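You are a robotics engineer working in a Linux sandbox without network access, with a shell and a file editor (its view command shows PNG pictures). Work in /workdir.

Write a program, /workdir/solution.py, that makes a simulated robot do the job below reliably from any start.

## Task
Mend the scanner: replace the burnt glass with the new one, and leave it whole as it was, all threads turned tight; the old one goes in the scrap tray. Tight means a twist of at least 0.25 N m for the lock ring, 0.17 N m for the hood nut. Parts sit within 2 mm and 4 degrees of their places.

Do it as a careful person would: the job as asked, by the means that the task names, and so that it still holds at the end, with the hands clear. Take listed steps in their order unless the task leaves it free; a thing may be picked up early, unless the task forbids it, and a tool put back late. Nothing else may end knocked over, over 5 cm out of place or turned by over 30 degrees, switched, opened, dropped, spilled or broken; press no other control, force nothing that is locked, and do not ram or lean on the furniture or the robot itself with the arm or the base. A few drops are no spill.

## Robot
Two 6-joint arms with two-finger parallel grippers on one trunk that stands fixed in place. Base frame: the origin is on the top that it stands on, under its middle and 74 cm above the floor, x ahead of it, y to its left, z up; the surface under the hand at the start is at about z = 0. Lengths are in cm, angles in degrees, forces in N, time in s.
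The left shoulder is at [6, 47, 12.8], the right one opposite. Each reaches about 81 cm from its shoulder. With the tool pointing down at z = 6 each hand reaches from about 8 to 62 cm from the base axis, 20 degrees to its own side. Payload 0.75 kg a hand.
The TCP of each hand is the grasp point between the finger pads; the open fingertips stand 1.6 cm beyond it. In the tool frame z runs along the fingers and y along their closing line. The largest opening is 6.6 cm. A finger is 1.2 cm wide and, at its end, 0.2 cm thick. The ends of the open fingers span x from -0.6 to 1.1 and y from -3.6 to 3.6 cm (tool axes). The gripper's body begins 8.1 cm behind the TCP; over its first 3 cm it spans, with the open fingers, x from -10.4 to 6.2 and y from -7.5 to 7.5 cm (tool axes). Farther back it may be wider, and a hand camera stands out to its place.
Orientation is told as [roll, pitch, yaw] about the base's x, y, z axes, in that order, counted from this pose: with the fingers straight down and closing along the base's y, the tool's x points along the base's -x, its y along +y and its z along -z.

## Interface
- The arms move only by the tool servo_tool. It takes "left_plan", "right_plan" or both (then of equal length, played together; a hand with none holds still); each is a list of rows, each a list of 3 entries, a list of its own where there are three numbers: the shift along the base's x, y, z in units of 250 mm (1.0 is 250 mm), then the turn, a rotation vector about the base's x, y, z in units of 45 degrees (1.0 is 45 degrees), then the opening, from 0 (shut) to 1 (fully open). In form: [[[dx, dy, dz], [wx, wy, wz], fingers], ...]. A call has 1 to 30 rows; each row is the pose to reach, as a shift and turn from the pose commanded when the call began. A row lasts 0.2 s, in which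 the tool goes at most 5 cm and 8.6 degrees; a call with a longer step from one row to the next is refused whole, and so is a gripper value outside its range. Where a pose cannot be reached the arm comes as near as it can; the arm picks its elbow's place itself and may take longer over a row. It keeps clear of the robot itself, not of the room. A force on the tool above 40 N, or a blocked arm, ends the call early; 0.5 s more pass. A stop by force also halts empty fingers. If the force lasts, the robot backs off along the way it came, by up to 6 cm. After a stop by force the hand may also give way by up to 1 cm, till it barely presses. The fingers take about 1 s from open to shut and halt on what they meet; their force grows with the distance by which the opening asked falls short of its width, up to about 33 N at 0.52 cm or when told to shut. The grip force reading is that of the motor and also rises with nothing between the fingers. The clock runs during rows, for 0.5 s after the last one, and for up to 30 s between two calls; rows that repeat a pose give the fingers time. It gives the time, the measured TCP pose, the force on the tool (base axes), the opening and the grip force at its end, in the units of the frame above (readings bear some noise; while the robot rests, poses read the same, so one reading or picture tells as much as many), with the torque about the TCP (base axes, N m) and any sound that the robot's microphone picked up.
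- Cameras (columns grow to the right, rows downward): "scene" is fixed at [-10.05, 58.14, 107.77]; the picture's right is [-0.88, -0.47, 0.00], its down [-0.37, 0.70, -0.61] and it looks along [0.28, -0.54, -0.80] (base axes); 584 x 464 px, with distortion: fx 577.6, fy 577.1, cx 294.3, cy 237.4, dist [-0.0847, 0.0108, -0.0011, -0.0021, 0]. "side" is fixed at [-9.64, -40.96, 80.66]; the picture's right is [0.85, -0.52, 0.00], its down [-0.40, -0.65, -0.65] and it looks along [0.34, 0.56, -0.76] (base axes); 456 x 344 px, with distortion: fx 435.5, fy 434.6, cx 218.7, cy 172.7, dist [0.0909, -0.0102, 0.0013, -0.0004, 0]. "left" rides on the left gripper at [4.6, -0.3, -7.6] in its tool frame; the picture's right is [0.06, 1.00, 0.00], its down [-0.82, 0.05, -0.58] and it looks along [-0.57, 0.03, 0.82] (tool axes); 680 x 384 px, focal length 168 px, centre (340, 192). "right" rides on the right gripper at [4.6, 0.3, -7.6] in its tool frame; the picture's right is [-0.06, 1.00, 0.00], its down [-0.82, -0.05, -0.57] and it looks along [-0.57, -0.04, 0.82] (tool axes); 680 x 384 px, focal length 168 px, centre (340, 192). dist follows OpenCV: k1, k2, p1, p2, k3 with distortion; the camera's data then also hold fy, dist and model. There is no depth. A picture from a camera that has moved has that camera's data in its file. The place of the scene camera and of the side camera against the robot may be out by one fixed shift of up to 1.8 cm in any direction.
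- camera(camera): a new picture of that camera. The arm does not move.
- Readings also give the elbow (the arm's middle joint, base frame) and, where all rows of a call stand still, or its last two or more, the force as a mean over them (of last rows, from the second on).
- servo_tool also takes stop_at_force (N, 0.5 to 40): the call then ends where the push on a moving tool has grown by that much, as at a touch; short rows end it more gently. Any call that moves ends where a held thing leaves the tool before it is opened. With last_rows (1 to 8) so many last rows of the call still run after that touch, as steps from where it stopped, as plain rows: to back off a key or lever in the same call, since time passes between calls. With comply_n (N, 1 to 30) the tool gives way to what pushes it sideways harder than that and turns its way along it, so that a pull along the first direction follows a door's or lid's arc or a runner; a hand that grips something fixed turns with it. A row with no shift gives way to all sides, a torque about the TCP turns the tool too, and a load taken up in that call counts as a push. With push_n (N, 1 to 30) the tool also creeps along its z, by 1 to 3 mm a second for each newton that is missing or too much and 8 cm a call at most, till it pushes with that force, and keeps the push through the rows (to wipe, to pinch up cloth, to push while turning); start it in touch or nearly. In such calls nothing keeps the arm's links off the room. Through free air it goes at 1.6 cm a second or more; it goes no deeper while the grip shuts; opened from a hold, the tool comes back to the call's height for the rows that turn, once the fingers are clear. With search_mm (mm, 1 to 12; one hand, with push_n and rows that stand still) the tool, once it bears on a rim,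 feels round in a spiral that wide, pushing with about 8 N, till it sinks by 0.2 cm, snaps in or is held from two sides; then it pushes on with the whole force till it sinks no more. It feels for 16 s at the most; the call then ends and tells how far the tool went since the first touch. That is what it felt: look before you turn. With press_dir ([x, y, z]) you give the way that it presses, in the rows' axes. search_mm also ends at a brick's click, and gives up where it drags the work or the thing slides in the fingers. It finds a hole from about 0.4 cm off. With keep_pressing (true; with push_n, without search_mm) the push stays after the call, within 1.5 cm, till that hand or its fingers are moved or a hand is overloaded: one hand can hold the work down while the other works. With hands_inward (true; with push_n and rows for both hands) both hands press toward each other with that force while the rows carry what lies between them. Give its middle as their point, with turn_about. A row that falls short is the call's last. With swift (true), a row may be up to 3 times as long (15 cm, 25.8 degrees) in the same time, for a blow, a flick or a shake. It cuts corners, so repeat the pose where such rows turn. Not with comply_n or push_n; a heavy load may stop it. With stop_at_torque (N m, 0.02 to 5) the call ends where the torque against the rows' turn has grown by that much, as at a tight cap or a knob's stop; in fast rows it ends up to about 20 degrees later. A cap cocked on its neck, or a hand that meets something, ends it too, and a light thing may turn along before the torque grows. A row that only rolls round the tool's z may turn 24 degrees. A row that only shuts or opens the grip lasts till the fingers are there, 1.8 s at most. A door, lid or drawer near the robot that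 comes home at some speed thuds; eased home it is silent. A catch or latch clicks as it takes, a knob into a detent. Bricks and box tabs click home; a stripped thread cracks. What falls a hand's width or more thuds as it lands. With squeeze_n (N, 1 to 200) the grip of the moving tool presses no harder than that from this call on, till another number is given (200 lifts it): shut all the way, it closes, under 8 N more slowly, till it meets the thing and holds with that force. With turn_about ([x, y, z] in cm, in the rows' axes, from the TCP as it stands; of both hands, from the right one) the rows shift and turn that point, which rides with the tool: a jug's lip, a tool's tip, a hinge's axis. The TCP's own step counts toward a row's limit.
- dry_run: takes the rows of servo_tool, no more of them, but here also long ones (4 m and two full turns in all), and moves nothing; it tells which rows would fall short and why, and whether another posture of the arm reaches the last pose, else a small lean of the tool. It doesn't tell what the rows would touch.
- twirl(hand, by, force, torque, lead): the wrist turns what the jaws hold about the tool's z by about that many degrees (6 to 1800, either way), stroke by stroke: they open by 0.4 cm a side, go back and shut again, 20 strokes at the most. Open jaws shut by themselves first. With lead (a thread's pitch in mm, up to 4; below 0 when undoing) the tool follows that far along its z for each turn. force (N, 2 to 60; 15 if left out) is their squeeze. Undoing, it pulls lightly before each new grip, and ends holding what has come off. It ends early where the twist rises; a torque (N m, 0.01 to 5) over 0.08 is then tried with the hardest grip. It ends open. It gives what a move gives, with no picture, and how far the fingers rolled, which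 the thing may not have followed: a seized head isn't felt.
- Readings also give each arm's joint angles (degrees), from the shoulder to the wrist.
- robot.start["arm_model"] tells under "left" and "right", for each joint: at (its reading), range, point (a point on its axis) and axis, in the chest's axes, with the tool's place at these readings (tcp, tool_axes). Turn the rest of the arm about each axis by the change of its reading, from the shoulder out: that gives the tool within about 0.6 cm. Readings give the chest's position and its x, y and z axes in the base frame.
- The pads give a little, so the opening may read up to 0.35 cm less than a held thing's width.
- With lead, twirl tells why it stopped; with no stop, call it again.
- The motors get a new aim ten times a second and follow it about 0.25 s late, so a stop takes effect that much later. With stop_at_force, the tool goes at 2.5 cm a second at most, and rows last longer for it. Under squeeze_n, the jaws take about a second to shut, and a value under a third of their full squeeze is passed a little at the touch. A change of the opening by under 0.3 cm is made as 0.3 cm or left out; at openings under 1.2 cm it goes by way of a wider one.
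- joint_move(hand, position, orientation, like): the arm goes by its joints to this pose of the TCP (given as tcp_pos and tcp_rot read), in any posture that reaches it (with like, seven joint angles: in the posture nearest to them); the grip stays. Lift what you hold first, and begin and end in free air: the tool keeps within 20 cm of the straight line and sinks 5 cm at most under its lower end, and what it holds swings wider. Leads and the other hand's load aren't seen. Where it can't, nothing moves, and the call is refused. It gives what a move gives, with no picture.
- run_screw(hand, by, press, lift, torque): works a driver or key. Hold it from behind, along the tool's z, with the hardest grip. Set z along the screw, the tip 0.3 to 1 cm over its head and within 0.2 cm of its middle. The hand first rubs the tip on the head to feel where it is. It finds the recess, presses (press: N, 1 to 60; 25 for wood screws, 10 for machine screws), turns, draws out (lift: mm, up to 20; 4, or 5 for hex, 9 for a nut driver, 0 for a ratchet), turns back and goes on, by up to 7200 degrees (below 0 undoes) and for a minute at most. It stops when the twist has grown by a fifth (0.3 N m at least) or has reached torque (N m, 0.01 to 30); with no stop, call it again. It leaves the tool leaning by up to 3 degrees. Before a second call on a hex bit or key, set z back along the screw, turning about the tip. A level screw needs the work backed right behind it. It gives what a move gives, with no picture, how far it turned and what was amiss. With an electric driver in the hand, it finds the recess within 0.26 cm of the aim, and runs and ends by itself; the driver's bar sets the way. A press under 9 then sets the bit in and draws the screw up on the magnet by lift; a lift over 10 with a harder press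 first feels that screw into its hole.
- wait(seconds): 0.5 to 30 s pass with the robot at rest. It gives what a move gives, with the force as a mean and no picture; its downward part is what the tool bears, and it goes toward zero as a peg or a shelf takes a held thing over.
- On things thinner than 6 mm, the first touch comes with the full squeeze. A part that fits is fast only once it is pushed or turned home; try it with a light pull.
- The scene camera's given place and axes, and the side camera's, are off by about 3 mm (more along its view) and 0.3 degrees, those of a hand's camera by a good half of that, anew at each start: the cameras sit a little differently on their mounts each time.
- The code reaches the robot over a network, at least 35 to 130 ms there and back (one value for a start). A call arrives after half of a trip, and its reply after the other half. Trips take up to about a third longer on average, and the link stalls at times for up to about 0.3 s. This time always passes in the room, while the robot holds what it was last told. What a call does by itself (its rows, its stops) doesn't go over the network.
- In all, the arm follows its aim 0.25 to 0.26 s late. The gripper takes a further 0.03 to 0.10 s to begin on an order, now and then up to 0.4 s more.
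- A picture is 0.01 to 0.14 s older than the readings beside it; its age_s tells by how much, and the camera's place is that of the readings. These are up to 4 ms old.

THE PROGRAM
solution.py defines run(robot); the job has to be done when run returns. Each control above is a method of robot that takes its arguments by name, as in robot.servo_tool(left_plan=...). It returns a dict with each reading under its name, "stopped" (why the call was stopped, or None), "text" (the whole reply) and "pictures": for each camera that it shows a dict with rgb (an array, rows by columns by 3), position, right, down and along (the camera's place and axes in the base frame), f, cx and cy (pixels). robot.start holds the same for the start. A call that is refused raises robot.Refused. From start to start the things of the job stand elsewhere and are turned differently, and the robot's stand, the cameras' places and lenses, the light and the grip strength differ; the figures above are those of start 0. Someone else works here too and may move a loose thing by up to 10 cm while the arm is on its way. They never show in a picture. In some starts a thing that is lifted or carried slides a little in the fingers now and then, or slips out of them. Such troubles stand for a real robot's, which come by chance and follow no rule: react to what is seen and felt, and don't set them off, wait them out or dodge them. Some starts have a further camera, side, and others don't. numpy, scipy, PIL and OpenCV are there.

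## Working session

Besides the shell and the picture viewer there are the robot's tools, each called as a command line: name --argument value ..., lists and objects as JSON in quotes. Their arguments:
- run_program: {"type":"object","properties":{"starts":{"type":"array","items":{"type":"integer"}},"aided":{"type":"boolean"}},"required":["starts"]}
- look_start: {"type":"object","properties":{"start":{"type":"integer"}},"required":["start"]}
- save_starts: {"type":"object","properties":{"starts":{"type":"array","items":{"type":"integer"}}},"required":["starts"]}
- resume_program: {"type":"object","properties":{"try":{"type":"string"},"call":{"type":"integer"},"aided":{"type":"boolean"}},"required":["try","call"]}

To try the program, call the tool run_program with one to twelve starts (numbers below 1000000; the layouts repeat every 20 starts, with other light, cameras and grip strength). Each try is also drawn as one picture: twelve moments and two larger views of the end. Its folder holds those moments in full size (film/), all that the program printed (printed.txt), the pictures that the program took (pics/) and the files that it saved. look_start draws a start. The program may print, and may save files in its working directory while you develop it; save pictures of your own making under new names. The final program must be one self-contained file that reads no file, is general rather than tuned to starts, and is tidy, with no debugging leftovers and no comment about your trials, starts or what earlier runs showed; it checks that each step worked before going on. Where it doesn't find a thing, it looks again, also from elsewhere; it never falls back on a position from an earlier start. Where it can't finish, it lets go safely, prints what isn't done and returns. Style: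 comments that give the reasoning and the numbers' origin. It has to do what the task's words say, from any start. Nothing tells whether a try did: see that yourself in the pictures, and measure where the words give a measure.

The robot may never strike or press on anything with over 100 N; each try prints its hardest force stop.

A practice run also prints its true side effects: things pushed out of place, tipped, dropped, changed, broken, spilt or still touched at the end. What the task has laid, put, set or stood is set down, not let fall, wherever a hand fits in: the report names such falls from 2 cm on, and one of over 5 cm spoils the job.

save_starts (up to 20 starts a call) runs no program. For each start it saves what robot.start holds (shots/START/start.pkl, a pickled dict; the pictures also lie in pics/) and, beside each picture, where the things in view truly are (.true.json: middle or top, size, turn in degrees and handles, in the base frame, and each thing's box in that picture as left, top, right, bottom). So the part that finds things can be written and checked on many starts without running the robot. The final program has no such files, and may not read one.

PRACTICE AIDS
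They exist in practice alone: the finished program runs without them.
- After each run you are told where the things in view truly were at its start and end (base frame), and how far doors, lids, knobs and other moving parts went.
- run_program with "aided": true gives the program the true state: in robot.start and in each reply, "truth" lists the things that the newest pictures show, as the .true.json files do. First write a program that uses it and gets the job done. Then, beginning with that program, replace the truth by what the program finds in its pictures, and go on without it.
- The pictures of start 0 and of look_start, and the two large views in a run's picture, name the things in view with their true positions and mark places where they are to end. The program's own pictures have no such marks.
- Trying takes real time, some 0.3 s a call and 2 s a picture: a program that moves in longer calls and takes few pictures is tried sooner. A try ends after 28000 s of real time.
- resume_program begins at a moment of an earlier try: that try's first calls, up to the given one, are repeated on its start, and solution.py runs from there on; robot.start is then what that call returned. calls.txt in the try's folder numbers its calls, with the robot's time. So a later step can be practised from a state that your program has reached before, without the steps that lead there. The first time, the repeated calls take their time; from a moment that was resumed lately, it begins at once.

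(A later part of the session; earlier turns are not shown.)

run_program --starts '[80,81,82,83,84,85,86,87,88,89,90,91]' --aided true

```text
start 80: the program ran to its end; ended at 999 s after 575 calls; force stops 0; side effects: none; picture: runs/032_start80/film.png
truly, at the start (base frame, cm): new glass middle [37.8, 1.2, 0.8], turned -105.0 degrees; seal ring middle [24.5, 5.0, 8.8], turned -90.0 degrees; air hood middle [24.5, 5.0, 9.4], turned -90.0 degrees; lock ring middle [24.5, 5.0, 8.3], turned -90.0 degrees; hood nut middle [24.5, 12.0, 8.0], turned -90.0 degrees; hood nut middle [24.5, -2.0, 8.0], turned -90.0 degrees; burnt glass middle [24.5, 5.0, 8.0], turned -90.0 degrees; scrap tray top [23.7, -16.5, 0.4], turned -131.0 degrees; scrap tray middle [23.7, -16.5, 1.3], turned -131.0 degrees; leaflet middle [54.2, -3.1, 13.3], turned -93.0 degrees
truly, at the end (base frame, cm): new glass middle [24.5, 5.0, 8.0], turned -106.0 degrees; seal ring middle [24.5, 5.0, 8.8], turned -61.0 degrees; air hood middle [24.5, 5.1, 9.4], turned -90.0 degrees; lock ring middle [24.5, 5.0, 8.3], turned -151.0 degrees; hood nut middle [24.5, 12.0, 8.0], turned 127.0 degrees; hood nut middle [24.5, -2.0, 8.0], turned -93.0 degrees; burnt glass middle [23.8, -16.9, 1.2], turned -74.0 degrees; scrap tray top [23.7, -16.5, 0.4], turned -131.0 degrees; scrap tray middle [23.7, -16.5, 1.3], turned -131.0 degrees
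Setback: the hood is not where it was

start 81: the program ran to its end; ended at 1017 s after 583 calls; force stops 0; side effects: none; picture: runs/032_start81/film.png
truly, at the start (base frame, cm): new glass middle [18.7, 15.1, 0.8], turned -151.0 degrees; seal ring middle [19.5, -5.0, 8.8], turned -90.0 degrees; air hood middle [19.5, -5.0, 9.4], turned -90.0 degrees; lock ring middle [19.5, -5.0, 8.3], turned -90.0 degrees; hood nut middle [19.5, 2.0, 8.0], turned -90.0 degrees; hood nut middle [19.5, -12.0, 8.0], turned -90.0 degrees; burnt glass middle [19.5, -5.0, 8.0], turned -90.0 degrees; scrap tray top [37.3, -36.4, 0.4], turned -76.0 degrees; leaflet middle [43.5, 3.4, 13.3], turned -103.0 degrees; scrap tray middle [37.3, -36.4, 1.3], turned -76.0 degrees
truly, at the end (base frame, cm): new glass middle [19.5, -5.1, 8.0], turned -122.0 degrees; seal ring middle [19.5, -5.1, 8.8], turned -105.0 degrees; air hood middle [19.5, -5.1, 9.4], turned -90.0 degrees; lock ring middle [19.5, -5.0, 8.3], turned -141.0 degrees; hood nut middle [19.5, 2.0, 8.0], turned 112.0 degrees; hood nut middle [19.5, -12.0, 8.0], turned -31.0 degrees; burnt glass middle [37.3, -36.4, 1.2], turned -118.0 degrees; scrap tray top [37.3, -36.4, 0.4], turned -76.0 degrees; scrap tray middle [37.3, -36.4, 1.3], turned -76.0 degrees

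start 82: the program ran to its end; ended at 1032 s after 629 calls; force stops 0; side effects: none; picture: runs/032_start82/film.png
truly, at the start (base frame, cm): new glass middle [17.2, 23.1, 0.8], turned 24.0 degrees; seal ring middle [14.5, 5.0, 8.8], turned -90.0 degrees; air hood middle [14.5, 5.0, 9.4], turned -90.0 degrees; lock ring middle [14.5, 5.0, 8.3], turned -90.0 degrees; hood nut middle [14.5, 12.0, 8.0], turned -90.0 degrees; hood nut middle [14.5, -2.0, 8.0], turned -90.0 degrees; burnt glass middle [14.5, 5.0, 8.0], turned -90.0 degrees; scrap tray top [13.8, -20.8, 0.4], turned -100.0 degrees; leaflet middle [37.5, 8.1, 13.3], turned -108.0 degrees; scrap tray middle [13.8, -20.8, 1.3], turned -100.0 degrees
truly, at the end (base frame, cm): new glass middle [14.5, 5.0, 8.0], turned 98.0 degrees; seal ring middle [14.5, 5.1, 8.8], turned -106.0 degrees; air hood middle [14.5, 5.1, 9.4], turned -90.0 degrees; lock ring middle [14.5, 5.0, 8.3], turned 18.0 degrees; hood nut middle [14.5, 12.0, 8.0], turned -180.0 degrees; hood nut middle [14.5, -2.0, 8.0], turned 134.0 degrees; burnt glass middle [13.5, -20.9, 1.2], turned -59.0 degrees; scrap tray top [13.8, -20.8, 0.4], turned -100.0 degrees; leaflet middle [37.5, 8.1, 13.3], turned -108.0 degrees; scrap tray middle [13.8, -20.8, 1.3], turned -100.0 degrees

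start 83: the program ran to its end; ended at 1099 s after 647 calls; force stops 0; side effects: none; picture: runs/032_start83/film.png
truly, at the start (base frame, cm): new glass middle [18.3, 28.1, 0.8], turned 143.0 degrees; seal ring middle [24.5, 10.0, 8.8], turned -90.0 degrees; air hood middle [24.5, 10.0, 9.4], turned -90.0 degrees; lock ring middle [24.5, 10.0, 8.3], turned -90.0 degrees; hood nut middle [24.5, 17.0, 8.0], turned -90.0 degrees; hood nut middle [24.5, 3.0, 8.0], turned -90.0 degrees; burnt glass middle [24.5, 10.0, 8.0], turned -90.0 degrees; scrap tray top [24.0, -22.3, 0.4], turned -67.0 degrees; leaflet middle [50.9, 16.4, 13.3], turned -96.0 degrees; scrap tray middle [24.0, -22.3, 1.3], turned -67.0 degrees
truly, at the end (base frame, cm): new glass middle [24.5, 10.0, 8.0], turned 157.0 degrees; seal ring middle [24.5, 10.1, 8.8], turned 74.0 degrees; air hood middle [24.4, 10.1, 9.4], turned -90.0 degrees; lock ring middle [24.5, 10.0, 8.3], turned -90.0 degrees; hood nut middle [24.5, 17.0, 8.0], turned -53.0 degrees; hood nut middle [24.5, 3.0, 8.0], turned 82.0 degrees; burnt glass middle [24.2, -22.5, 1.2], turned -149.0 degrees; scrap tray top [24.1, -22.2, 0.4], turned -67.0 degrees; scrap tray middle [24.1, -22.2, 1.3], turned -67.0 degrees; leaflet middle [50.9, 16.4, 13.3], turned -96.0 degrees
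Setback: the hood is not where it was

start 84: the program ran to its end; ended at 1104 s after 650 calls; force stops 0; side effects: none; picture: runs/032_start84/film.png
truly, at the start (base frame, cm): new glass middle [31.6, 24.2, 0.8], turned -156.0 degrees; seal ring middle [24.5, 0.0, 8.8], turned -90.0 degrees; air hood middle [24.5, 0.0, 9.4], turned -90.0 degrees; lock ring middle [24.5, 0.0, 8.3], turned -90.0 degrees; hood nut middle [24.5, 7.0, 8.0], turned -90.0 degrees; hood nut middle [24.5, -7.0, 8.0], turned -90.0 degrees; burnt glass middle [24.5, 0.0, 8.0], turned -90.0 degrees; scrap tray top [44.7, -24.7, 0.4], turned -120.0 degrees; leaflet middle [49.4, 9.5, 13.3], turned -100.0 degrees; scrap tray middle [44.7, -24.7, 1.3], turned -120.0 degrees
truly, at the end (base frame, cm): new glass middle [24.5, 0.1, 8.0], turned -157.0 degrees; seal ring middle [24.5, 0.1, 8.8], turned 179.0 degrees; air hood middle [24.5, 0.1, 9.4], turned -90.0 degrees; lock ring middle [24.5, 0.0, 8.3], turned -43.0 degrees; hood nut middle [24.5, 7.0, 8.0], turned -86.0 degrees; hood nut middle [24.5, -7.0, 8.0], turned -11.0 degrees; burnt glass middle [44.9, -24.7, 1.2], turned -105.0 degrees; scrap tray top [44.7, -24.7, 0.4], turned -120.0 degrees; scrap tray middle [44.7, -24.7, 1.3], turned -120.0 degrees; leaflet middle [49.4, 9.5, 13.3], turned -100.0 degrees
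Setback: stopped in row 9 (left hand): the held thing left the tool; the commanded pose is now the measured one
Setback: stopped in row 6 (left hand): the held thing left the tool; the commanded pose is now the measured one

start 85: the program ran to its end; ended at 1021 s after 620 calls; force stops 0; side effects: none; picture: runs/032_start85/film.png
truly, at the start (base frame, cm): new glass middle [11.0, 13.7, 0.8], turned -162.0 degrees; seal ring middle [14.5, 0.0, 8.8], turned -90.0 degrees; air hood middle [14.5, 0.0, 9.4], turned -90.0 degrees; lock ring middle [14.5, 0.0, 8.3], turned -90.0 degrees; hood nut middle [14.5, 7.0, 8.0], turned -90.0 degrees; hood nut middle [14.5, -7.0, 8.0], turned -90.0 degrees; burnt glass middle [14.5, 0.0, 8.0], turned -90.0 degrees; scrap tray top [35.0, -25.0, 0.4], turned -86.0 degrees; leaflet middle [38.9, 16.8, 13.3], turned -101.0 degrees; scrap tray middle [35.0, -25.0, 1.3], turned -86.0 degrees
truly, at the end (base frame, cm): new glass middle [14.5, 0.0, 8.0], turned -131.0 degrees; seal ring middle [14.5, 0.0, 8.8], turned -136.0 degrees; air hood middle [14.5, 0.1, 9.4], turned -90.0 degrees; lock ring middle [14.5, 0.0, 8.3], turned -40.0 degrees; hood nut middle [14.5, 7.0, 8.0], turned 179.0 degrees; hood nut middle [14.5, -7.0, 8.0], turned -43.0 degrees; burnt glass middle [35.1, -25.0, 1.2], turned -90.0 degrees; scrap tray top [35.0, -25.0, 0.4], turned -86.0 degrees; leaflet middle [38.9, 16.8, 13.3], turned -101.0 degrees; scrap tray middle [35.0, -25.0, 1.3], turned -86.0 degrees

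start 86: the program ran to its end; ended at 1024 s after 594 calls; force stops 0; side effects: none; picture: runs/032_start86/film.png
truly, at the start (base frame, cm): new glass middle [11.8, 22.7, 0.8], turned -103.0 degrees; seal ring middle [29.5, 10.0, 8.8], turned -90.0 degrees; air hood middle [29.5, 10.0, 9.4], turned -90.0 degrees; lock ring middle [29.5, 10.0, 8.3], turned -90.0 degrees; hood nut middle [29.5, 17.0, 8.0], turned -90.0 degrees; hood nut middle [29.5, 3.0, 8.0], turned -90.0 degrees; burnt glass middle [29.5, 10.0, 8.0], turned -90.0 degrees; scrap tray top [31.3, -20.1, 0.4], turned -111.0 degrees; scrap tray middle [31.3, -20.1, 1.3], turned -111.0 degrees; leaflet middle [53.4, 23.9, 13.3], turned -71.0 degrees
truly, at the end (base frame, cm): new glass middle [29.4, 10.0, 8.0], turned -89.0 degrees; seal ring middle [29.4, 10.0, 8.8], turned -105.0 degrees; air hood middle [29.4, 10.1, 9.4], turned -90.0 degrees; lock ring middle [29.5, 10.0, 8.3], turned 53.0 degrees; hood nut middle [29.5, 17.0, 8.0], turned 128.0 degrees; hood nut middle [29.5, 3.0, 8.0], turned 170.0 degrees; burnt glass middle [31.4, -20.2, 1.2], turned -180.0 degrees; scrap tray top [31.3, -20.1, 0.4], turned -111.0 degrees; leaflet middle [53.4, 23.9, 13.3], turned -71.0 degrees; scrap tray middle [31.3, -20.1, 1.3], turned -111.0 degrees
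Setback: the new glass has moved

start 87: the program ran to its end; ended at 1040 s after 582 calls; force stops 0; side effects: none; picture: runs/032_start87/film.png
truly, at the start (base frame, cm): new glass middle [20.5, 9.0, 0.8], turned -71.0 degrees; seal ring middle [29.5, 5.0, 8.8], turned -90.0 degrees; air hood middle [29.5, 5.0, 9.4], turned -90.0 degrees; lock ring middle [29.5, 5.0, 8.3], turned -90.0 degrees; hood nut middle [29.5, 12.0, 8.0], turned -90.0 degrees; hood nut middle [29.5, -2.0, 8.0], turned -90.0 degrees; burnt glass middle [29.5, 5.0, 8.0], turned -90.0 degrees; scrap tray top [29.6, -16.6, 0.4], turned -148.0 degrees; scrap tray middle [29.6, -16.6, 1.3], turned -148.0 degrees; leaflet middle [54.4, 18.2, 13.3], turned -91.0 degrees
truly, at the end (base frame, cm): new glass middle [29.5, 5.0, 8.0], turned -116.0 degrees; seal ring middle [29.4, 5.1, 8.8], turned 74.0 degrees; air hood middle [29.5, 5.0, 9.4], turned -90.0 degrees; lock ring middle [29.5, 5.0, 8.3], turned -8.0 degrees; hood nut middle [29.5, 12.0, 8.0], turned -43.0 degrees; hood nut middle [29.5, -2.0, 8.0], turned 143.0 degrees; burnt glass middle [29.8, -16.7, 1.2], turned -91.0 degrees; scrap tray top [29.6, -16.6, 0.4], turned -148.0 degrees; leaflet middle [54.4, 18.2, 13.3], turned -91.0 degrees; scrap tray middle [29.6, -16.6, 1.3], turned -148.0 degrees

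start 88: the program ran to its end; ended at 1078 s after 660 calls; force stops 0; side effects: none; picture: runs/032_start88/film.png
truly, at the start (base frame, cm): new glass middle [21.2, 16.2, 0.8], turned 74.0 degrees; seal ring middle [19.5, 0.0, 8.8], turned -90.0 degrees; air hood middle [19.5, 0.0, 9.4], turned -90.0 degrees; lock ring middle [19.5, 0.0, 8.3], turned -90.0 degrees; hood nut middle [19.5, 7.0, 8.0], turned -90.0 degrees; hood nut middle [19.5, -7.0, 8.0], turned -90.0 degrees; burnt glass middle [19.5, 0.0, 8.0], turned -90.0 degrees; scrap tray top [19.9, -31.1, 0.4], turned -78.0 degrees; leaflet middle [45.0, 1.1, 13.3], turned -81.0 degrees; scrap tray middle [19.9, -31.1, 1.3], turned -78.0 degrees
truly, at the end (base frame, cm): new glass middle [19.5, 0.0, 8.0], turned 119.0 degrees; seal ring middle [19.4, 0.1, 8.8], turned 166.0 degrees; air hood middle [19.4, 0.0, 9.4], turned -90.0 degrees; lock ring middle [19.5, 0.0, 8.3], turned -55.0 degrees; hood nut middle [19.5, 7.0, 8.0], turned 167.0 degrees; hood nut middle [19.5, -7.0, 8.0], turned -39.0 degrees; burnt glass middle [19.6, -31.1, 1.2], turned -90.0 degrees; scrap tray top [19.9, -31.1, 0.4], turned -78.0 degrees; scrap tray middle [19.9, -31.1, 1.3], turned -78.0 degrees

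start 89: the program ran to its end; ended at 978 s after 621 calls; force stops 0; side effects: none; picture: runs/032_start89/film.png
truly, at the start (base frame, cm): new glass middle [13.0, 32.7, 0.8], turned 48.0 degrees; air hood middle [14.5, 5.0, 9.4], turned -90.0 degrees; lock ring middle [14.5, 5.0, 8.3], turned -90.0 degrees; hood nut middle [14.5, 12.0, 8.0], turned -90.0 degrees; hood nut middle [14.5, -2.0, 8.0], turned -90.0 degrees; burnt glass middle [14.5, 5.0, 8.0], turned -90.0 degrees; scrap tray top [25.9, -21.2, 0.4], turned -92.0 degrees; leaflet middle [43.0, 20.2, 13.3], turned -87.0 degrees; scrap tray middle [25.9, -21.2, 1.3], turned -92.0 degrees
truly, at the end (base frame, cm): new glass middle [14.5, 5.0, 8.0], turned 64.0 degrees; air hood middle [14.6, 5.1, 9.4], turned -90.0 degrees; lock ring middle [14.5, 5.0, 8.3], turned 9.0 degrees; hood nut middle [14.5, 12.0, 8.0], turned -7.0 degrees; hood nut middle [14.5, -2.0, 8.0], turned 133.0 degrees; burnt glass middle [25.7, -21.5, 1.2], turned -93.0 degrees; scrap tray top [25.9, -21.2, 0.4], turned -92.0 degrees; leaflet middle [43.0, 20.2, 13.3], turned -87.0 degrees; scrap tray middle [25.9, -21.2, 1.3], turned -92.0 degrees

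start 90: the program ran to its end; ended at 1042 s after 645 calls; force stops 0; side effects: none; picture: runs/032_start90/film.png
truly, at the start (base frame, cm): new glass middle [0.9, 19.3, 0.8], turned -155.0 degrees; air hood middle [14.5, 10.0, 9.4], turned -90.0 degrees; lock ring middle [14.5, 10.0, 8.3], turned -90.0 degrees; hood nut middle [14.5, 17.0, 8.0], turned -90.0 degrees; hood nut middle [14.5, 3.0, 8.0], turned -90.0 degrees; burnt glass middle [14.5, 10.0, 8.0], turned -90.0 degrees; scrap tray top [29.4, -18.3, 0.4], turned -104.0 degrees; leaflet middle [39.5, 13.8, 13.3], turned -94.0 degrees; scrap tray middle [29.4, -18.3, 1.3], turned -104.0 degrees
truly, at the end (base frame, cm): new glass middle [14.5, 10.1, 8.0], turned -156.0 degrees; air hood middle [14.6, 10.1, 9.4], turned -90.0 degrees; lock ring middle [14.5, 10.0, 8.3], turned 13.0 degrees; hood nut middle [14.5, 17.0, 8.0], turned -30.0 degrees; hood nut middle [14.5, 3.0, 8.0], turned -173.0 degrees; burnt glass middle [29.2, -18.3, 1.2], turned -179.0 degrees; scrap tray top [29.4, -18.2, 0.4], turned -104.0 degrees; leaflet middle [39.5, 13.8, 13.3], turned -94.0 degrees; scrap tray middle [29.4, -18.2, 1.3], turned -104.0 degrees

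start 91: the program ran to its end; ended at 1030 s after 610 calls; force stops 0; side effects: none; picture: runs/032_start91/film.png
truly, at the start (base frame, cm): new glass middle [14.8, 26.6, 0.8], turned -142.0 degrees; air hood middle [14.5, 10.0, 9.4], turned -90.0 degrees; lock ring middle [14.5, 10.0, 8.3], turned -90.0 degrees; hood nut middle [14.5, 17.0, 8.0], turned -90.0 degrees; hood nut middle [14.5, 3.0, 8.0], turned -90.0 degrees; burnt glass middle [14.5, 10.0, 8.0], turned -90.0 degrees; scrap tray top [29.9, -21.3, 0.4], turned -110.0 degrees; leaflet middle [38.7, 15.7, 13.3], turned -101.0 degrees; scrap tray middle [29.9, -21.3, 1.3], turned -110.0 degrees
truly, at the end (base frame, cm): new glass middle [14.5, 10.0, 8.0], turned -112.0 degrees; air hood middle [14.6, 10.0, 9.4], turned -90.0 degrees; lock ring middle [14.5, 10.0, 8.3], turned -92.0 degrees; hood nut middle [14.5, 17.0, 8.0], turned 121.0 degrees; hood nut middle [14.5, 3.0, 8.0], turned 163.0 degrees; burnt glass middle [29.8, -21.0, 1.2], turned -148.0 degrees; scrap tray top [29.9, -21.3, 0.4], turned -110.0 degrees; leaflet middle [38.7, 15.7, 13.3], turned -101.0 degrees; scrap tray middle [29.9, -21.3, 1.3], turned -110.0 degrees
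```

```bash
cd /workdir; for s in 80 83 84 86; do echo "#### $s"; grep -v dry_run runs/032_start$s/log.txt | grep -n -B8 -A14 "PRINT Setback" | cut -c1-260; done
```

```text
#### 80
261-361   turn -4 False roll 123.47 tw 0.39 l [24.74  4.79  9.96] [-0.7  0.4 59.6] F [ 0.3 -1.8 -0.7] T 0.39 w 5.31
262-362   turn -4 False roll 119.56 tw 0.43 l [24.74  4.77  9.97] [-0.7  0.4 55.7] F [-0.1 -2.4  0.4] T 0.43 w 5.31
263-363   turn -4 False roll 115.73 tw 0.53 l [24.74  4.77  9.97] [-0.7  0.4 51.9] F [ 0.  -1.6  0.1] T 0.53 w 5.31
264-364   grip 6.6 l [24.75  4.73  9.97] [-0.8  0.4 52.4] F [ 1.  -0.7  0.9] T -0.06 w 6.61
265-365  ===== 10 put on the hood t=612.8 real=561
266-367  pick l hood t=612.8 real=561
267-369   travel l [12.25 15.14 11.86] [ -0.2  -0.8 -45. ] F [ 0.8 -0.2  1.2] T 0.03 w 6.0
268-370   see 0 l [12.25 15.14 11.86] [ -0.2  -0.8 -45. ] F [ 0.8 -0.2  1.2] T 0.03 w 6.0 [24.73  4.78 -0.3 ] [ 0.87  0.39 -0.2  -0.55 -1.86  2.26]
269:370  PRINT Setback: the hood is not where it was
270-372  TRUTH [('new glass', [24.5, 5.0, 8.0], 0), ('seal ring', [24.5, 5.0, 8.8], 0), ('air hood', [6.8, 18.4, 3.2], 0), ('lock ring', [24.5, 5.0, 8.3], 0), ('hood nut', [25.1, 21.7, 1.4], 0), ('hood nut', [37.2, -11.4, 1.4], 0), ('burnt glass', [23.8, -16.9
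271-372   recover l t=619.7 real=570
272-373   recover r t=623.4 real=571
273-375  travel l [11.02 20.06 18.34] [ -0.1  -0.3 -79.4] F [ 0.  -2.3  0.2] T 0.03 w 6.61
274-376  see 0 l [11.02 20.06 18.34] [ -0.1  -0.3 -79.4] F [ 0.  -2.3  0.2] T 0.03 w 6.61 [24.73  4.78 -0.3 ] [ 0.87  0.39 -0.2  -0.55 -1.86  2.26]
275-376  spot hood 1.29 [ 7.25 18.25  0.  ] 0 TRUE [ 6.8 18.4  3.2] tilt 0 yaw -96.0
276-377   examine l hood t=626.1 real=573
277-379    travel l [12.57 21.37  8.19] [  -0.3   -0.1 -150.3] F [ 0.5 -0.5  0.9] T 0.0 w 6.61
278-380    see 0 l [12.57 21.37  8.19] [  -0.3   -0.1 -150.3] F [ 0.5 -0.5  0.9] T 0.0 w 6.61 [24.73  4.78 -0.3 ] [ 0.87  0.39 -0.2  -0.55 -1.86  2.26]
279-382    travel l [ 7.38 24.38  8.65] [  0.   -0.6 -90. ] F [ 0.2 -1.7  0.1] T -0.02 w 6.61
280-383    see 0 l [ 7.38 24.38  8.65] [  0.   -0.6 -90. ] F [ 0.2 -1.7  0.1] T -0.02 w 6.61 [24.73  4.78 -0.3 ] [ 0.87  0.39 -0.2  -0.55 -1.86  2.26]
281-385    travel l [ 1.8  21.32  7.91] [  0.8   0.2 -29.7] F [ 1.3  2.4 -0.3] T -0.05 w 6.61
282-386    see 0 l [ 1.8  21.32  7.91] [  0.8   0.2 -29.7] F [ 1.3  2.4 -0.3] T -0.05 w 6.61 [24.73  4.78 -0.3 ] [ 0.87  0.39 -0.2  -0.55 -1.86  2.26]
283-386       identify 0.73 6.2
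#### 83
289-435   turn -4 False roll 118.16 tw 0.34 l [24.74 10.01  9.84] [ 0.2 -0.1 56.7] F [-0.1 -0.3  0.2] T 0.34 w 5.3
290-436   turn -4 False roll 114.47 tw 0.45 l [24.75 10.    9.84] [ 0.2 -0.2 53. ] F [-0.5 -3.3  1.2] T 0.45 w 5.3
291-437   turn -4 False roll 110.49 tw 0.56 l [24.76 10.    9.84] [ 0.2 -0.2 49. ] F [-0.4 -1.9  0.8] T 0.56 w 5.3
292-438   grip 6.6 l [24.75 10.03  9.84] [ 0.2 -0.3 49.6] F [-0.7  0.9 -0.8] T 0.0 w 6.6
293-439  ===== 10 put on the hood t=731.6 real=691
294-441  pick l hood t=731.6 real=691
295-444   travel l [ 7.49 22.36 11.79] [ -0.1  -0.8 -74.6] F [0.  0.2 1.7] T 0.03 w 6.01
296-445   see 0 l [ 7.49 22.36 11.79] [ -0.1  -0.8 -74.6] F [0.  0.2 1.7] T 0.03 w 6.01 [24.71  9.96 -0.88] [ 0.91  0.14 -0.04 -1.05 -1.64  1.69]
297:445  PRINT Setback: the hood is not where it was
298-447  TRUTH [('new glass', [24.5, 10.0, 8.0], 0), ('seal ring', [24.5, 10.1, 8.8], 0), ('air hood', [10.9, 30.5, 3.2], 0), ('lock ring', [24.5, 10.0, 8.3], 0), ('hood nut', [25.0, 25.7, 1.4], 0), ('hood nut', [11.6, 15.2, 1.4], 0), ('burnt glass', [24.2, -2
299-447   recover l t=740.5 real=702
300-448   recover r t=744.4 real=703
301-451  travel l [ 7.23 26.31 18.14] [ -0.2  -0.5 -86.2] F [ 0.3 -2.8  1.5] T 0.05 w 6.6
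302-452  see 0 l [ 7.23 26.31 18.14] [ -0.2  -0.5 -86.2] F [ 0.3 -2.8  1.5] T 0.05 w 6.6 [24.71  9.96 -0.88] [ 0.91  0.14 -0.04 -1.05 -1.64  1.69]
303-452  spot hood 1.43 [11.5  30.75  0.  ] 0 TRUE [10.9 30.5  3.2] tilt 0 yaw -121.0
304-455   examine l hood t=746.1 real=706
305-460    travel l [16.62 33.84  8.31] [  -0.4    0.  -150.4] F [ 0.1 -0.4  1. ] T 0.02 w 6.6
306-461    see 0 l [16.62 33.84  8.31] [  -0.4    0.  -150.4] F [ 0.1 -0.4  1. ] T 0.02 w 6.6 [24.71  9.96 -0.88] [ 0.91  0.14 -0.04 -1.05 -1.64  1.69]
307-464    travel l [ 5.57 30.82  8.32] [ 0.4 -0.   0.4] F [ 0.  -0.6  0.4] T 0.05 w 6.6
308-465    see 0 l [ 5.57 30.82  8.32] [ 0.4 -0.   0.4] F [ 0.  -0.6  0.4] T 0.05 w 6.6 [24.71  9.96 -0.88] [ 0.91  0.14 -0.04 -1.05 -1.64  1.69]
309-467    travel l [ 8.41 25.7   8.13] [ 0.  -0.1 59.7] F [-0.2  2.7  0. ] T -0.04 w 6.6
310-468    see 0 l [ 8.41 25.7   8.13] [ 0.  -0.1 59.7] F [-0.2  2.7  0. ] T -0.04 w 6.6 [24.71  9.96 -0.88] [ 0.91  0.14 -0.04 -1.05 -1.64  1.69]
311-468       identify 0.7 7.3
#### 84
210-304   see 0 l [25.92 30.2   6.76] [  0.3  -0.8 -45. ] F [0.5 0.  1.7] T 0.04 w 5.57 [24.49 -0.22 -0.05] [ 0.47  0.27 -0.51  0.42 -1.03  0.96]
211-304   behold [25.67 30.24 -0.05] 0.1 -30.0 rel [ 1.15 30.47 -0.05] TRUE [25.2 30.6  0.5] tilt 0 yaw -119.0
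212-306   see 0 l [25.91 30.03  3.39] [  0.   -0.2 -44.7] F [ 0.4 -0.4  1.3] T -0.04 w 5.57 [24.49 -0.22 -0.05] [ 0.47  0.27 -0.51  0.42 -1.03  0.96]
213-306   behold [25.64 30.24 -0.05] 0.2 -30.0 rel [ 1.12 30.47 -0.05] TRUE [25.2 30.6  0.5] tilt 0 yaw -119.0
214-308   grip 0.0 l [25.88 29.93  1.91] [ -0.3  -0.1 -45.5] F [ 2.  -2.   0.2] T 0.03 w 4.0
215-310   see 0 tip [0.26 0.01 1.9 ] hold [ 0.76 -0.01] mid [25.56 30.18  2.94] rel [ 1.04 30.41  2.94] TRUE [25.1 30.5  3. ] tilt 1 yaw -120.0
216-310  insert l t=532.1 real=495
217-313    !! servo_tool ['stopped in row 9 (left hand): the held thing left the tool; the commanded pose is now the measured one']
218:313  PRINT Setback: stopped in row 9 (left hand): the held thing left the tool; the commanded pose is now the measured one
219-315  TRUTH [('new glass', [24.6, 0.0, 8.1], 0), ('seal ring', [24.0, 27.4, 0.5], 0), ('air hood', [16.3, 18.7, 3.2], 0), ('lock ring', [5.7, 19.9, 1.3], 0), ('hood nut', [25.0, 15.8, 1.4], 0), ('hood nut', [20.9, -15.8, 1.4], 0), ('burnt glass', [44.9, -24
220-315   recover l t=535.5 real=502
221-317    grip 1.5 l [22.32 22.55 11.73] [ -0.5   0.8 -45.6] F [ 1.7 -0.2 -0.6] T -0.03 w 1.51
222-318   recover r t=542.1 real=505
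223-321  travel l [19.75 26.21 18.16] [ -0.3  -0.3 -56.8] F [ 1.  -1.7  0.1] T 0.06 w 6.58
224-322  see 0 l [19.75 26.21 18.16] [ -0.3  -0.3 -56.8] F [ 1.  -1.7  0.1] T 0.06 w 6.58 [24.49 -0.22 -0.05] [ 0.47  0.27 -0.51  0.42 -1.03  0.96]
225-322  spot seal ring 1.31 [24.75 27.25  0.  ] 0 TRUE [24.  27.4  0.5] tilt 0 yaw -120.0
226-323   examine l seal ring t=543.6 real=507
227-326    travel l [30.67 27.45  6.26] [  -0.2   -0.2 -179.9] F [-1.6  1.5  0.8] T 0.04 w 6.58
228-327    see 0 l [30.67 27.45  6.26] [  -0.2   -0.2 -179.9] F [-1.6  1.5  0.8] T 0.04 w 6.58 [24.49 -0.22 -0.05] [ 0.47  0.27 -0.51  0.42 -1.03  0.96]
229-328    travel l [27.89 32.24  6.95] [   1.     0.2 -120.5] F [ 1.6 -0.8  0. ] T -0.03 w 6.58
230-329    see 0 l [27.89 32.24  6.95] [   1.     0.2 -120.5] F [ 1.6 -0.8  0. ] T -0.03 w 6.58 [24.49 -0.22 -0.05] [ 0.47  0.27 -0.51  0.42 -1.03  0.96]
231-331    travel l [21.66 32.58  6.77] [ -0.3  -0.  -59.7] F [ 2.6  0.2 -0.6] T -0.02 w 6.58
232-332    see 0 l [21.66 32.58  6.77] [ -0.3  -0.  -59.7] F [ 2.6  0.2 -0.6] T -0.02 w 6.58 [24.49 -0.22 -0.05] [ 0.47  0.27 -0.51  0.42 -1.03  0.96]
--
301-439   travel l [16.8  17.85 12.33] [  0.3  -0.5 -75.2] F [ 0.7 -0.5  1.6] T -0.05 w 6.0
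302-440   see 0 l [16.8  17.85 12.33] [  0.3  -0.5 -75.2] F [ 0.7 -0.5  1.6] T -0.05 w 6.0 [24.46 -0.21 -0.01] [ 0.49  0.24 -0.43  0.49 -1.01  0.94]
303-440   behold [16.51 18.4   0.04] 0.2 -30.1 rel [-7.95 18.6   0.04] TRUE [16.3 18.7  3.2] tilt 0 yaw -120.0
304-441   settle off [-0.15  0.04 -0.07]
305-442   see 0 l [16.45 18.12  8.82] [ -0.3   0.2 -74.3] F [0.3 0.3 1.3] T -0.02 w 6.0 [24.46 -0.21 -0.01] [ 0.49  0.24 -0.43  0.49 -1.01  0.94]
306-442   behold [16.49 18.41  0.03] 0.2 -30.0 rel [-7.97 18.61  0.03] TRUE [16.3 18.7  3.2] tilt 0 yaw -120.0
307-444   grip 0.0 l [16.56 18.08  6.9 ] [ -0.1  -0.  -75. ] F [-0.1 -0.1 -0.7] T -0.01 w 4.0
308-445   !! servo_tool ['stopped in row 6 (left hand): the held thing left the tool; the commanded pose is now the measured one']
309:445  PRINT Setback: stopped in row 6 (left hand): the held thing left the tool; the commanded pose is now the measured one
310-447  TRUTH [('new glass', [24.5, 0.1, 8.0], 0), ('seal ring', [24.5, 0.1, 8.8], 0), ('air hood', [16.1, 19.0, 3.2], 0), ('lock ring', [24.5, 0.0, 8.3], 0), ('hood nut', [25.0, 15.8, 1.4], 0), ('hood nut', [20.9, -15.8, 1.4], 0), ('burnt glass', [44.9, -24.
311-447   recover l t=732.8 real=697
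312-449    grip 1.5 l [16.54 18.33  9.19] [  0.   -0.1 -75.2] F [ 0.5 -0.8 -0.2] T 0.01 w 1.51
313-450   recover r t=739.6 real=700
314-451  travel l [14.93 22.8  18.34] [ -0.2  -0.4 -69.8] F [ 1.1 -2.8  0.1] T -0.07 w 6.61
315-452  see 0 l [14.93 22.8  18.34] [ -0.2  -0.4 -69.8] F [ 1.1 -2.8  0.1] T -0.07 w 6.61 [24.46 -0.21 -0.01] [ 0.49  0.24 -0.43  0.49 -1.01  0.94]
316-452  spot hood 1.38 [16.5 18.5  0. ] 0 TRUE [16.1 19.   3.2] tilt 0 yaw -120.0
317-453   examine l hood t=741.2 real=702
318-455    travel l [19.43 23.76  8.15] [   0.     0.4 -120. ] F [-0.4 -0.8  1.4] T 0.07 w 6.61
319-456    see 0 l [19.43 23.76  8.15] [   0.     0.4 -120. ] F [-0.4 -0.8  1.4] T 0.07 w 6.61 [24.46 -0.21 -0.01] [ 0.49  0.24 -0.43  0.49 -1.01  0.94]
320-458    travel l [13.45 23.64  8.62] [ -0.6  -0.2 -59.8] F [ 1.  -2.5  0.4] T -0.01 w 6.61
321-459    see 0 l [13.45 23.64  8.62] [ -0.6  -0.2 -59.8] F [ 1.  -2.5  0.4] T -0.01 w 6.61 [24.46 -0.21 -0.01] [ 0.49  0.24 -0.43  0.49 -1.01  0.94]
322-461    travel l [10.46 18.67  7.93] [ 0.2 -0.  -0.3] F [-0.4  2.4  0.4] T 0.0 w 6.61
323-462    see 0 l [10.46 18.67  7.93] [ 0.2 -0.  -0.3] F [-0.4  2.4  0.4] T 0.0 w 6.61 [24.46 -0.21 -0.01] [ 0.49  0.24 -0.43  0.49 -1.01  0.94]
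#### 86
194-273    see 0 r [ 31.13 -19.9    4.52] [-0.1 -0.1 45.1] F [ 0.6 -0.4 -2. ] T 0.05 w 5.17 [29.45 10.36  0.01] [-0.67  0.17  0.07  0.87  1.72  1.38]
195-273    behold [ 31.09 -19.96   0.24] 0.0 -89.8 rel [  1.63 -30.32   0.24] TRUE [ 31.4 -20.2   1.2] tilt 0 yaw -180.0
196-273  ===== 7 put on the new glass t=473.1 real=427
197-274  travel r [ 34.25 -41.94  31.31] [-0.1 -0.7 10.3] F [-0.3  0.4 -1.9] T 0.01 w 5.17
198-274  pick l new glass t=477.9 real=429
199-275   travel l [11.31 20.66  6.52] [ -0.    0.  -89.8] F [ 0.9 -0.4  0.8] T 0.02 w 5.17
200-276   see 0 l [11.31 20.66  6.52] [ -0.    0.  -89.8] F [ 0.9 -0.4  0.8] T 0.02 w 5.17 [29.45 10.36  0.01] [ 1.02  0.37 -0.16 -3.83  0.84 -1.44]
201-276   behold [11.64 22.9   0.11] 0.1 -0.1 rel [-17.82  12.54   0.11] TRUE [11.8 22.7  0.8] tilt 0 yaw -103.0
202:276  PRINT Setback: the new glass has moved
203-278  TRUTH [('new glass', [11.8, 22.7, 0.8], 0), ('seal ring', [33.4, 33.2, 0.5], 0), ('air hood', [21.2, 28.7, 3.2], 0), ('lock ring', [16.5, 0.2, 1.3], 0), ('hood nut', [29.9, 27.2, 1.4], 0), ('hood nut', [16.6, 10.5, 1.4], 0), ('burnt glass', [31.4, -20
204-278   recover l t=482.9 real=435
205-279   recover r t=486.6 real=436
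206-279  pick l new glass t=486.6 real=436
207-280   travel l [11.84 22.5   6.8 ] [  0.    0.1 -59.8] F [-0.2 -0.4  1.2] T -0.03 w 5.17
208-281   see 0 l [11.84 22.5   6.8 ] [  0.    0.1 -59.8] F [-0.2 -0.4  1.2] T -0.03 w 5.17 [29.45 10.36  0.01] [ 1.02  0.37 -0.16 -3.83  0.84 -1.44]
209-281   behold [11.63 22.92  0.12] 0.1 -0.1 rel [-17.82  12.56   0.12] TRUE [11.8 22.7  0.8] tilt 0 yaw -103.0
210-283   see 0 l [11.87 22.6   4.09] [  0.   -0.1 -60.1] F [ 0.7 -0.7  1.7] T -0.01 w 5.17 [29.45 10.36  0.01] [ 1.02  0.37 -0.16 -3.83  0.84 -1.44]
211-283   behold [11.65 22.93  0.08] 0.2 -0.1 rel [-17.81  12.57   0.08] TRUE [11.8 22.7  0.8] tilt 0 yaw -103.0
212-286   grip 0.0 l [11.84 22.66  2.38] [  0.2  -0.  -60. ] F [ 0.8 -0.1  0.6] T -0.02 w 3.47
213-288   see 0 tip [0.35 0.01 2.29] hold [ 1.08 -0.01] mid [11.63 23.11  3.19] rel [-17.82  12.75   3.19] TRUE [11.7 22.9  3.1] tilt 0 yaw -103.0
214-288  insert l t=496.6 real=443
215-289   travel l [14.97 18.77  4.35] [  0.2   1.4 -44.8] F [-1.1  1.9  1.1] T -0.05 w 3.47
216-290   travel l [30.11 10.08 10.79] [ -0.1   1.1 -45.2] F [ 0.9 -1.9  0.6] T 0.02 w 3.47
```

```bash
cd /workdir; cat tmp/ins.py; python3 tmp/ins.py 032 2>&1 | tail -40; cat runs/032_start80/printed.txt
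```

```text
import sys,re,glob,numpy as np
for f in sorted(glob.glob(f'/workdir/runs/{sys.argv[1]}_*/log.txt')):
    L=open(f).read().split('\n');out=[];cur=None
    for l in L:
        m=re.match(r'\d+ +===== \d+ (.*) t=',l)
        if m: step=m.group(1);cur=None
        if re.match(r'\d+ +insert',l): cur=[step.split()[-2][0]+step.split()[-1][0]+':'];out.append(cur)
        m=re.match(r'\d+ +lower (True|False) \[(.*?)\] rel',l)
        if m and cur is not None and m.group(1)=='True': cur.append(m.group(2).split()[2])
        if re.match(r'\d+ +(park|start_thread|behold)',l): cur=None
    tw=[float(re.search(r'tw (\S+)',a).group(1)) for a,b in zip(L,L[1:]) if ' turn ' in a and re.search(r'grip [1-9]',b) and float(re.search(r'tw (\S+)',a).group(1))>.3]
    print(f.split('/')[-2],' | '.join(' '.join(c) for c in out),'tw',tw,'weak',sum('weak' in l for l in L),'settle',sum('settle off' in l for l in L),[l.split()[-1] for l in L if 'DONE' in l or 'STOPPED' in l])
032_start80 ng: 7.37 | sr: | lr: 7.39 | th: 6.2 | hn: 7.25 | hn: 7.31 tw [0.53, 0.39, 0.39] weak 0 settle 4 ['real=901']
032_start81 ng: 7.46 | sr: | lr: 7.84 7.45 | th: | hn: 7.29 | hn: 7.29 tw [] weak 0 settle 4 ['real=926']
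032_start82 ng: 7.34 | sr: | lr: 7.41 | th: 6.23 | hn: 7.32 | hn: 7.31 tw [0.6, 0.43, 0.44] weak 0 settle 6 ['real=952']
032_start83 ng: 7.38 | sr: | lr: 7.38 | th: | hn: 7.23 | hn: 7.28 tw [0.56, 0.38, 0.4] weak 0 settle 3 ['real=1028']
032_start84 ng: 7.35 | sr: | sr: | lr: 7.41 | th: 6.25 | hn: 7.31 | hn: 7.38 tw [0.53, 0.36, 0.41] weak 0 settle 5 ['real=1033']
032_start85 ng: 7.37 | sr: | lr: 7.4 | th: 6.21 | hn: 7.31 | hn: 7.22 tw [0.52, 0.4, 0.41] weak 0 settle 9 ['real=966']
032_start86 ng: | sr: | lr: 7.37 | th: | hn: 7.65 7.23 | hn: 7.28 tw [0.53, 0.36, 0.47] weak 0 settle 7 ['real=933']
032_start87 ng: 7.34 | sr: | lr: 7.41 | th: 6.23 | hn: 7.24 | hn: 7.29 tw [0.51, 0.36, 0.39] weak 0 settle 4 ['real=921']
032_start88 ng: 7.33 | sr: | lr: 7.78 7.39 | th: 7.43 7.45 | hn: 7.35 | hn: 7.17 tw [0.98, 0.35, 0.37] weak 0 settle 7 ['real=1002']
032_start89 ng: 7.32 | sr: | lr: 7.4 | th: | hn: 7.29 | hn: 7.28 tw [0.53, 0.41, 0.36] weak 0 settle 1 ['real=897']
032_start90 ng: 7.36 | sr: | lr: 7.36 | th: 6.31 | hn: 7.25 | hn: 7.31 tw [0.49, 0.42, 0.4] weak 0 settle 1 ['real=962']
032_start91 ng: 7.37 | sr: | lr: 7.36 | th: 6.24 | hn: 7.28 | hn: 7.33 tw [0.5, 0.32, 0.39] weak 0 settle 6 ['real=992']
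Setback: the hood is not where it was
```

```bash
cd /workdir; grep -v dry_run runs/032_start81/log.txt | grep -E "turn -|=====|torque" | tail -75 | cut -c1-200; echo; grep -v dry_run runs/032_start88/log.txt | grep -E -B8 -A2 "tw 0.98" | cut -c1-200
```

```text
0  ===== 0 find the scanner, the tray and the new glass t=0.0 real=0
8  ===== 1 take off the hood nut t=9.7 real=12
91  ===== 2 take off the hood nut t=156.0 real=143
154  ===== 3 take off the hood t=286.6 real=264
181  ===== 4 take off the lock ring t=329.7 real=304
226  ===== 5 take off the seal ring t=413.6 real=379
248  ===== 6 put the burnt glass in the tray t=440.4 real=404
270  ===== 7 put on the new glass t=473.5 real=431
296  ===== 8 put on the seal ring t=508.7 real=458
324  ===== 9 put on the lock ring t=547.5 real=495
366    turn -133 False roll -159.6 tw 0.05 r [19.36 -4.96 10.15] [  0.    0.2 -87.6] F [0.1 0.9 6.3] T 0.05 w 5.32
371   turn -290 False roll -130.53 tw 0.1 r [19.38 -5.03 10.22] [ -0.1  -0.3 -58.4] F [-0.6 -0.3  3.1] T 0.1 w 5.32
376   turn -290 False roll -129.59 tw 0.09 r [19.39 -5.11 10.04] [  0.   -0.4 -57.4] F [-1.  -2.2  4.1] T 0.09 w 5.32
381   turn -290 False roll -129.8 tw 0.04 r [19.36 -5.02  9.96] [  0.1  -0.2 -57.6] F [0.2 0.7 0.5] T 0.04 w 5.26
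386    !! servo_tool ['head pan, tilt: [-3.1, 61.3]', 'stopped in row 26 (right hand): the torque grew by the amount asked; the commanded pose is now the measured one']
386   turn -290 True roll 43.8 tw -0.51 r [19.33 -4.98  9.94] [ -0.1   0.3 116.1] F [-1.4  1.1  0.4] T -0.51 w 5.24
387   turn -4 False roll 43.13 tw 0.85 r [19.35 -5.01  9.94] [ -0.1   0.3 115.4] F [ 1.1 -0.4 -0.2] T 0.85 w 5.24
388   turn -4 False roll 38.98 tw 0.92 r [19.41 -5.13  9.94] [ -0.2   0.8 111.4] F [ 1.2 -4.   0. ] T 0.92 w 5.29
390  ===== 10 put on the hood t=658.3 real=615
428  ===== 11 put on the hood nut t=703.5 real=660
450    turn -136 False roll -159.71 tw 0.1 r [ 19.29 -12.19  10.46] [ -0.4  -0.4 -91.3] F [-2.4 -2.8 11.2] T 0.1 w 2.24
455   turn -290 False roll -130.78 tw 0.06 r [ 19.39 -12.28  10.34] [ -0.5   0.2 -62.9] F [2.4 0.6 0.1] T 0.06 w 2.24
464   turn -290 False roll -130.38 tw 0.03 r [ 19.32 -12.15  10.24] [ -0.2   0.  -62. ] F [ 0.3  1.3 -0.3] T 0.03 w 2.24
471   turn -290 False roll -130.04 tw 0.07 r [ 19.34 -12.17  10.16] [  0.   -0.1 -61.5] F [0.  0.2 0.2] T 0.07 w 2.24
476   turn -290 False roll -129.73 tw 0.08 r [ 19.33 -12.11  10.12] [  0.    0.1 -61.3] F [-0.2 -0.3  0. ] T 0.08 w 2.24
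482   turn -290 False roll -130.03 tw 0.06 r [ 19.27 -12.08  10.08] [  0.1   0.2 -61.5] F [ 0.6  0.  -0.6] T 0.06 w 2.24
488   turn -290 False roll -129.95 tw 0.02 r [ 19.35 -12.2   10.06] [  0.1  -0.2 -61.3] F [ 1.7  0.3 -0.5] T 0.02 w 2.27
493   turn -290 False roll -129.73 tw 0.1 r [ 19.39 -12.27  10.04] [  0.   -0.4 -61.1] F [1.2 1.1 0.5] T 0.1 w 2.24
498    !! servo_tool ['head pan, tilt: [-3.1, 61.3]', 'stopped in row 3 (right hand): the torque grew by the amount asked; the commanded pose is now the measured one']
498   turn -290 True roll 153.43 tw -0.19 r [ 19.12 -12.21   9.99] [  -0.3   -0.4 -138.1] F [-0.3 -0.1  0.2] T -0.19 w 2.24
499   turn -4 False roll 150.7 tw 0.2 r [ 19.12 -12.2    9.99] [  -0.3   -0.5 -140.9] F [ 0.4  1.  -0.6] T 0.2 w 2.24
500   turn -4 False roll 147.0 tw 0.3 r [ 19.11 -12.2    9.99] [  -0.2   -0.5 -144.5] F [0.1 0.  0. ] T 0.3 w 2.24
501   turn -4 False roll 143.02 tw 0.27 r [ 19.09 -12.19   9.99] [  -0.2   -0.5 -148.5] F [-0.7 -0.6  1. ] T 0.27 w 2.24
502   turn -4 False roll 139.01 tw 0.34 r [ 19.05 -12.19  10.  ] [  -0.2   -0.6 -152.5] F [-0.6  0.1 -0.2] T 0.34 w 2.24
503   turn -4 False roll 135.18 tw 0.37 r [ 19.03 -12.18  10.  ] [  -0.1   -0.5 -156.2] F [0.4 1.  0.2] T 0.37 w 2.24
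505  ===== 12 put on the hood nut t=861.8 real=798
534    turn -186 False roll -160.11 tw 0.07 l [19.45  1.79 10.4 ] [  0.   -0.4 128.1] F [1.1 0.6 5.9] T 0.07 w 2.24
541   turn -290 False roll -130.07 tw 0.04 l [19.31  1.85 10.38] [ -0.3  -0.8 158.2] F [-0.5  2.1 -0.1] T 0.04 w 2.27
546   turn -290 False roll -129.09 tw 0.04 l [19.37  1.8  10.24] [ -0.3  -0.4 159. ] F [-0.5  2.6 -0.2] T 0.04 w 2.24
552   turn -290 False roll -129.8 tw 0.07 l [19.34  1.82 10.17] [ -0.3  -0.2 158.2] F [-2.1  4.7 -0.3] T 0.08 w 2.24
557   turn -290 False roll -129.49 tw 0.07 l [19.36  1.81 10.22] [ -0.4  -0.1 158.4] F [0.6 2.7 1.8] T 0.07 w 2.24
562   turn -290 False roll -129.31 tw 0.06 l [19.34  1.8  10.12] [ -0.4   0.  158.5] F [-0.4  1.9  4.8] T 0.06 w 2.24
567   turn -290 False roll -129.17 tw 0.07 l [19.52  1.75 10.09] [  0.2   0.7 158.7] F [1.  0.4 1.2] T 0.07 w 2.24
573    !! servo_tool ['head pan, tilt: [-3.1, 61.3]', 'stopped in row 23 (left hand): the torque grew by the amount asked; the commanded pose is now the measured one']
573   turn -290 True roll -97.11 tw -0.15 l [19.4   1.77 10.1 ] [   0.6   -0.1 -169. ] F [ 0.6 -1.1  1.1] T -0.15 w 2.24
574   turn -4 False roll -99.14 tw 0.3 l [19.4   1.77 10.1 ] [   0.6   -0.1 -171. ] F [ 0.2 -1.3  1.6] T 0.3 w 2.24
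575   turn -4 False roll -103.24 tw 0.39 l [19.4   1.78 10.1 ] [   0.6   -0.1 -175.1] F [ 0.2 -0.6  1.6] T 0.39 w 2.24
577  ===== 13 see that the burnt glass is still in the tray t=1003.6 real=919
582  ===== 14 take the hands away t=1014.9 real=925

420   grip 6.6 l [19.75 -0.07 10.19] [  0.7   0.3 153. ] F [ 0.  -1.8  0.4] T -0.01 w 6.59
423   grip 0.0 l [19.73 -0.08 10.  ] [ 0.4  0.7 83. ] F [ 0.8 -0.5  0.4] T -0.02 w 5.31
425   turn -290 False roll -130.22 tw 0.1 l [19.8  -0.08  9.99] [  0.7  -0.3 153.4] F [ 2.2 -4.8 -0.4] T 0.11 w 5.26
426   grip 6.6 l [19.8  -0.02  9.99] [  0.5  -0.4 153.4] F [-1.8  2.3 -0.1] T -0.02 w 6.58
429   grip 0.0 l [19.72  0.   10.  ] [-0.  -0.2 83. ] F [ 0.1 -1.3  0.8] T -0.02 w 5.25
430    !! servo_tool ['stopped in row 14 (left hand): the torque grew by the amount asked; the commanded pose is now the measured one']
430   turn -290 True roll 101.08 tw -0.68 l [19.79 -0.03 10.  ] [-0.1 -0.1 24.3] F [0.3 0.8 0.6] T -0.68 w 5.25
431   turn -4 False roll 100.68 tw 0.76 l [19.8  -0.03 10.01] [-0.1  0.  24. ] F [-0.9 -1.4  1.2] T 0.76 w 5.25
432   turn -4 False roll 97.19 tw 0.98 l [19.78 -0.05 10.01] [-0.1  0.2 20.6] F [-1.6 -0.1 -0.1] T 0.98 w 5.26
433   grip 6.6 l [19.79 -0.04 10.01] [-0.1  0.1 22.3] F [-0.1  0.2  0. ] T -0.04 w 6.58
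434  ===== 10 put on the hood t=677.9 real=637
```

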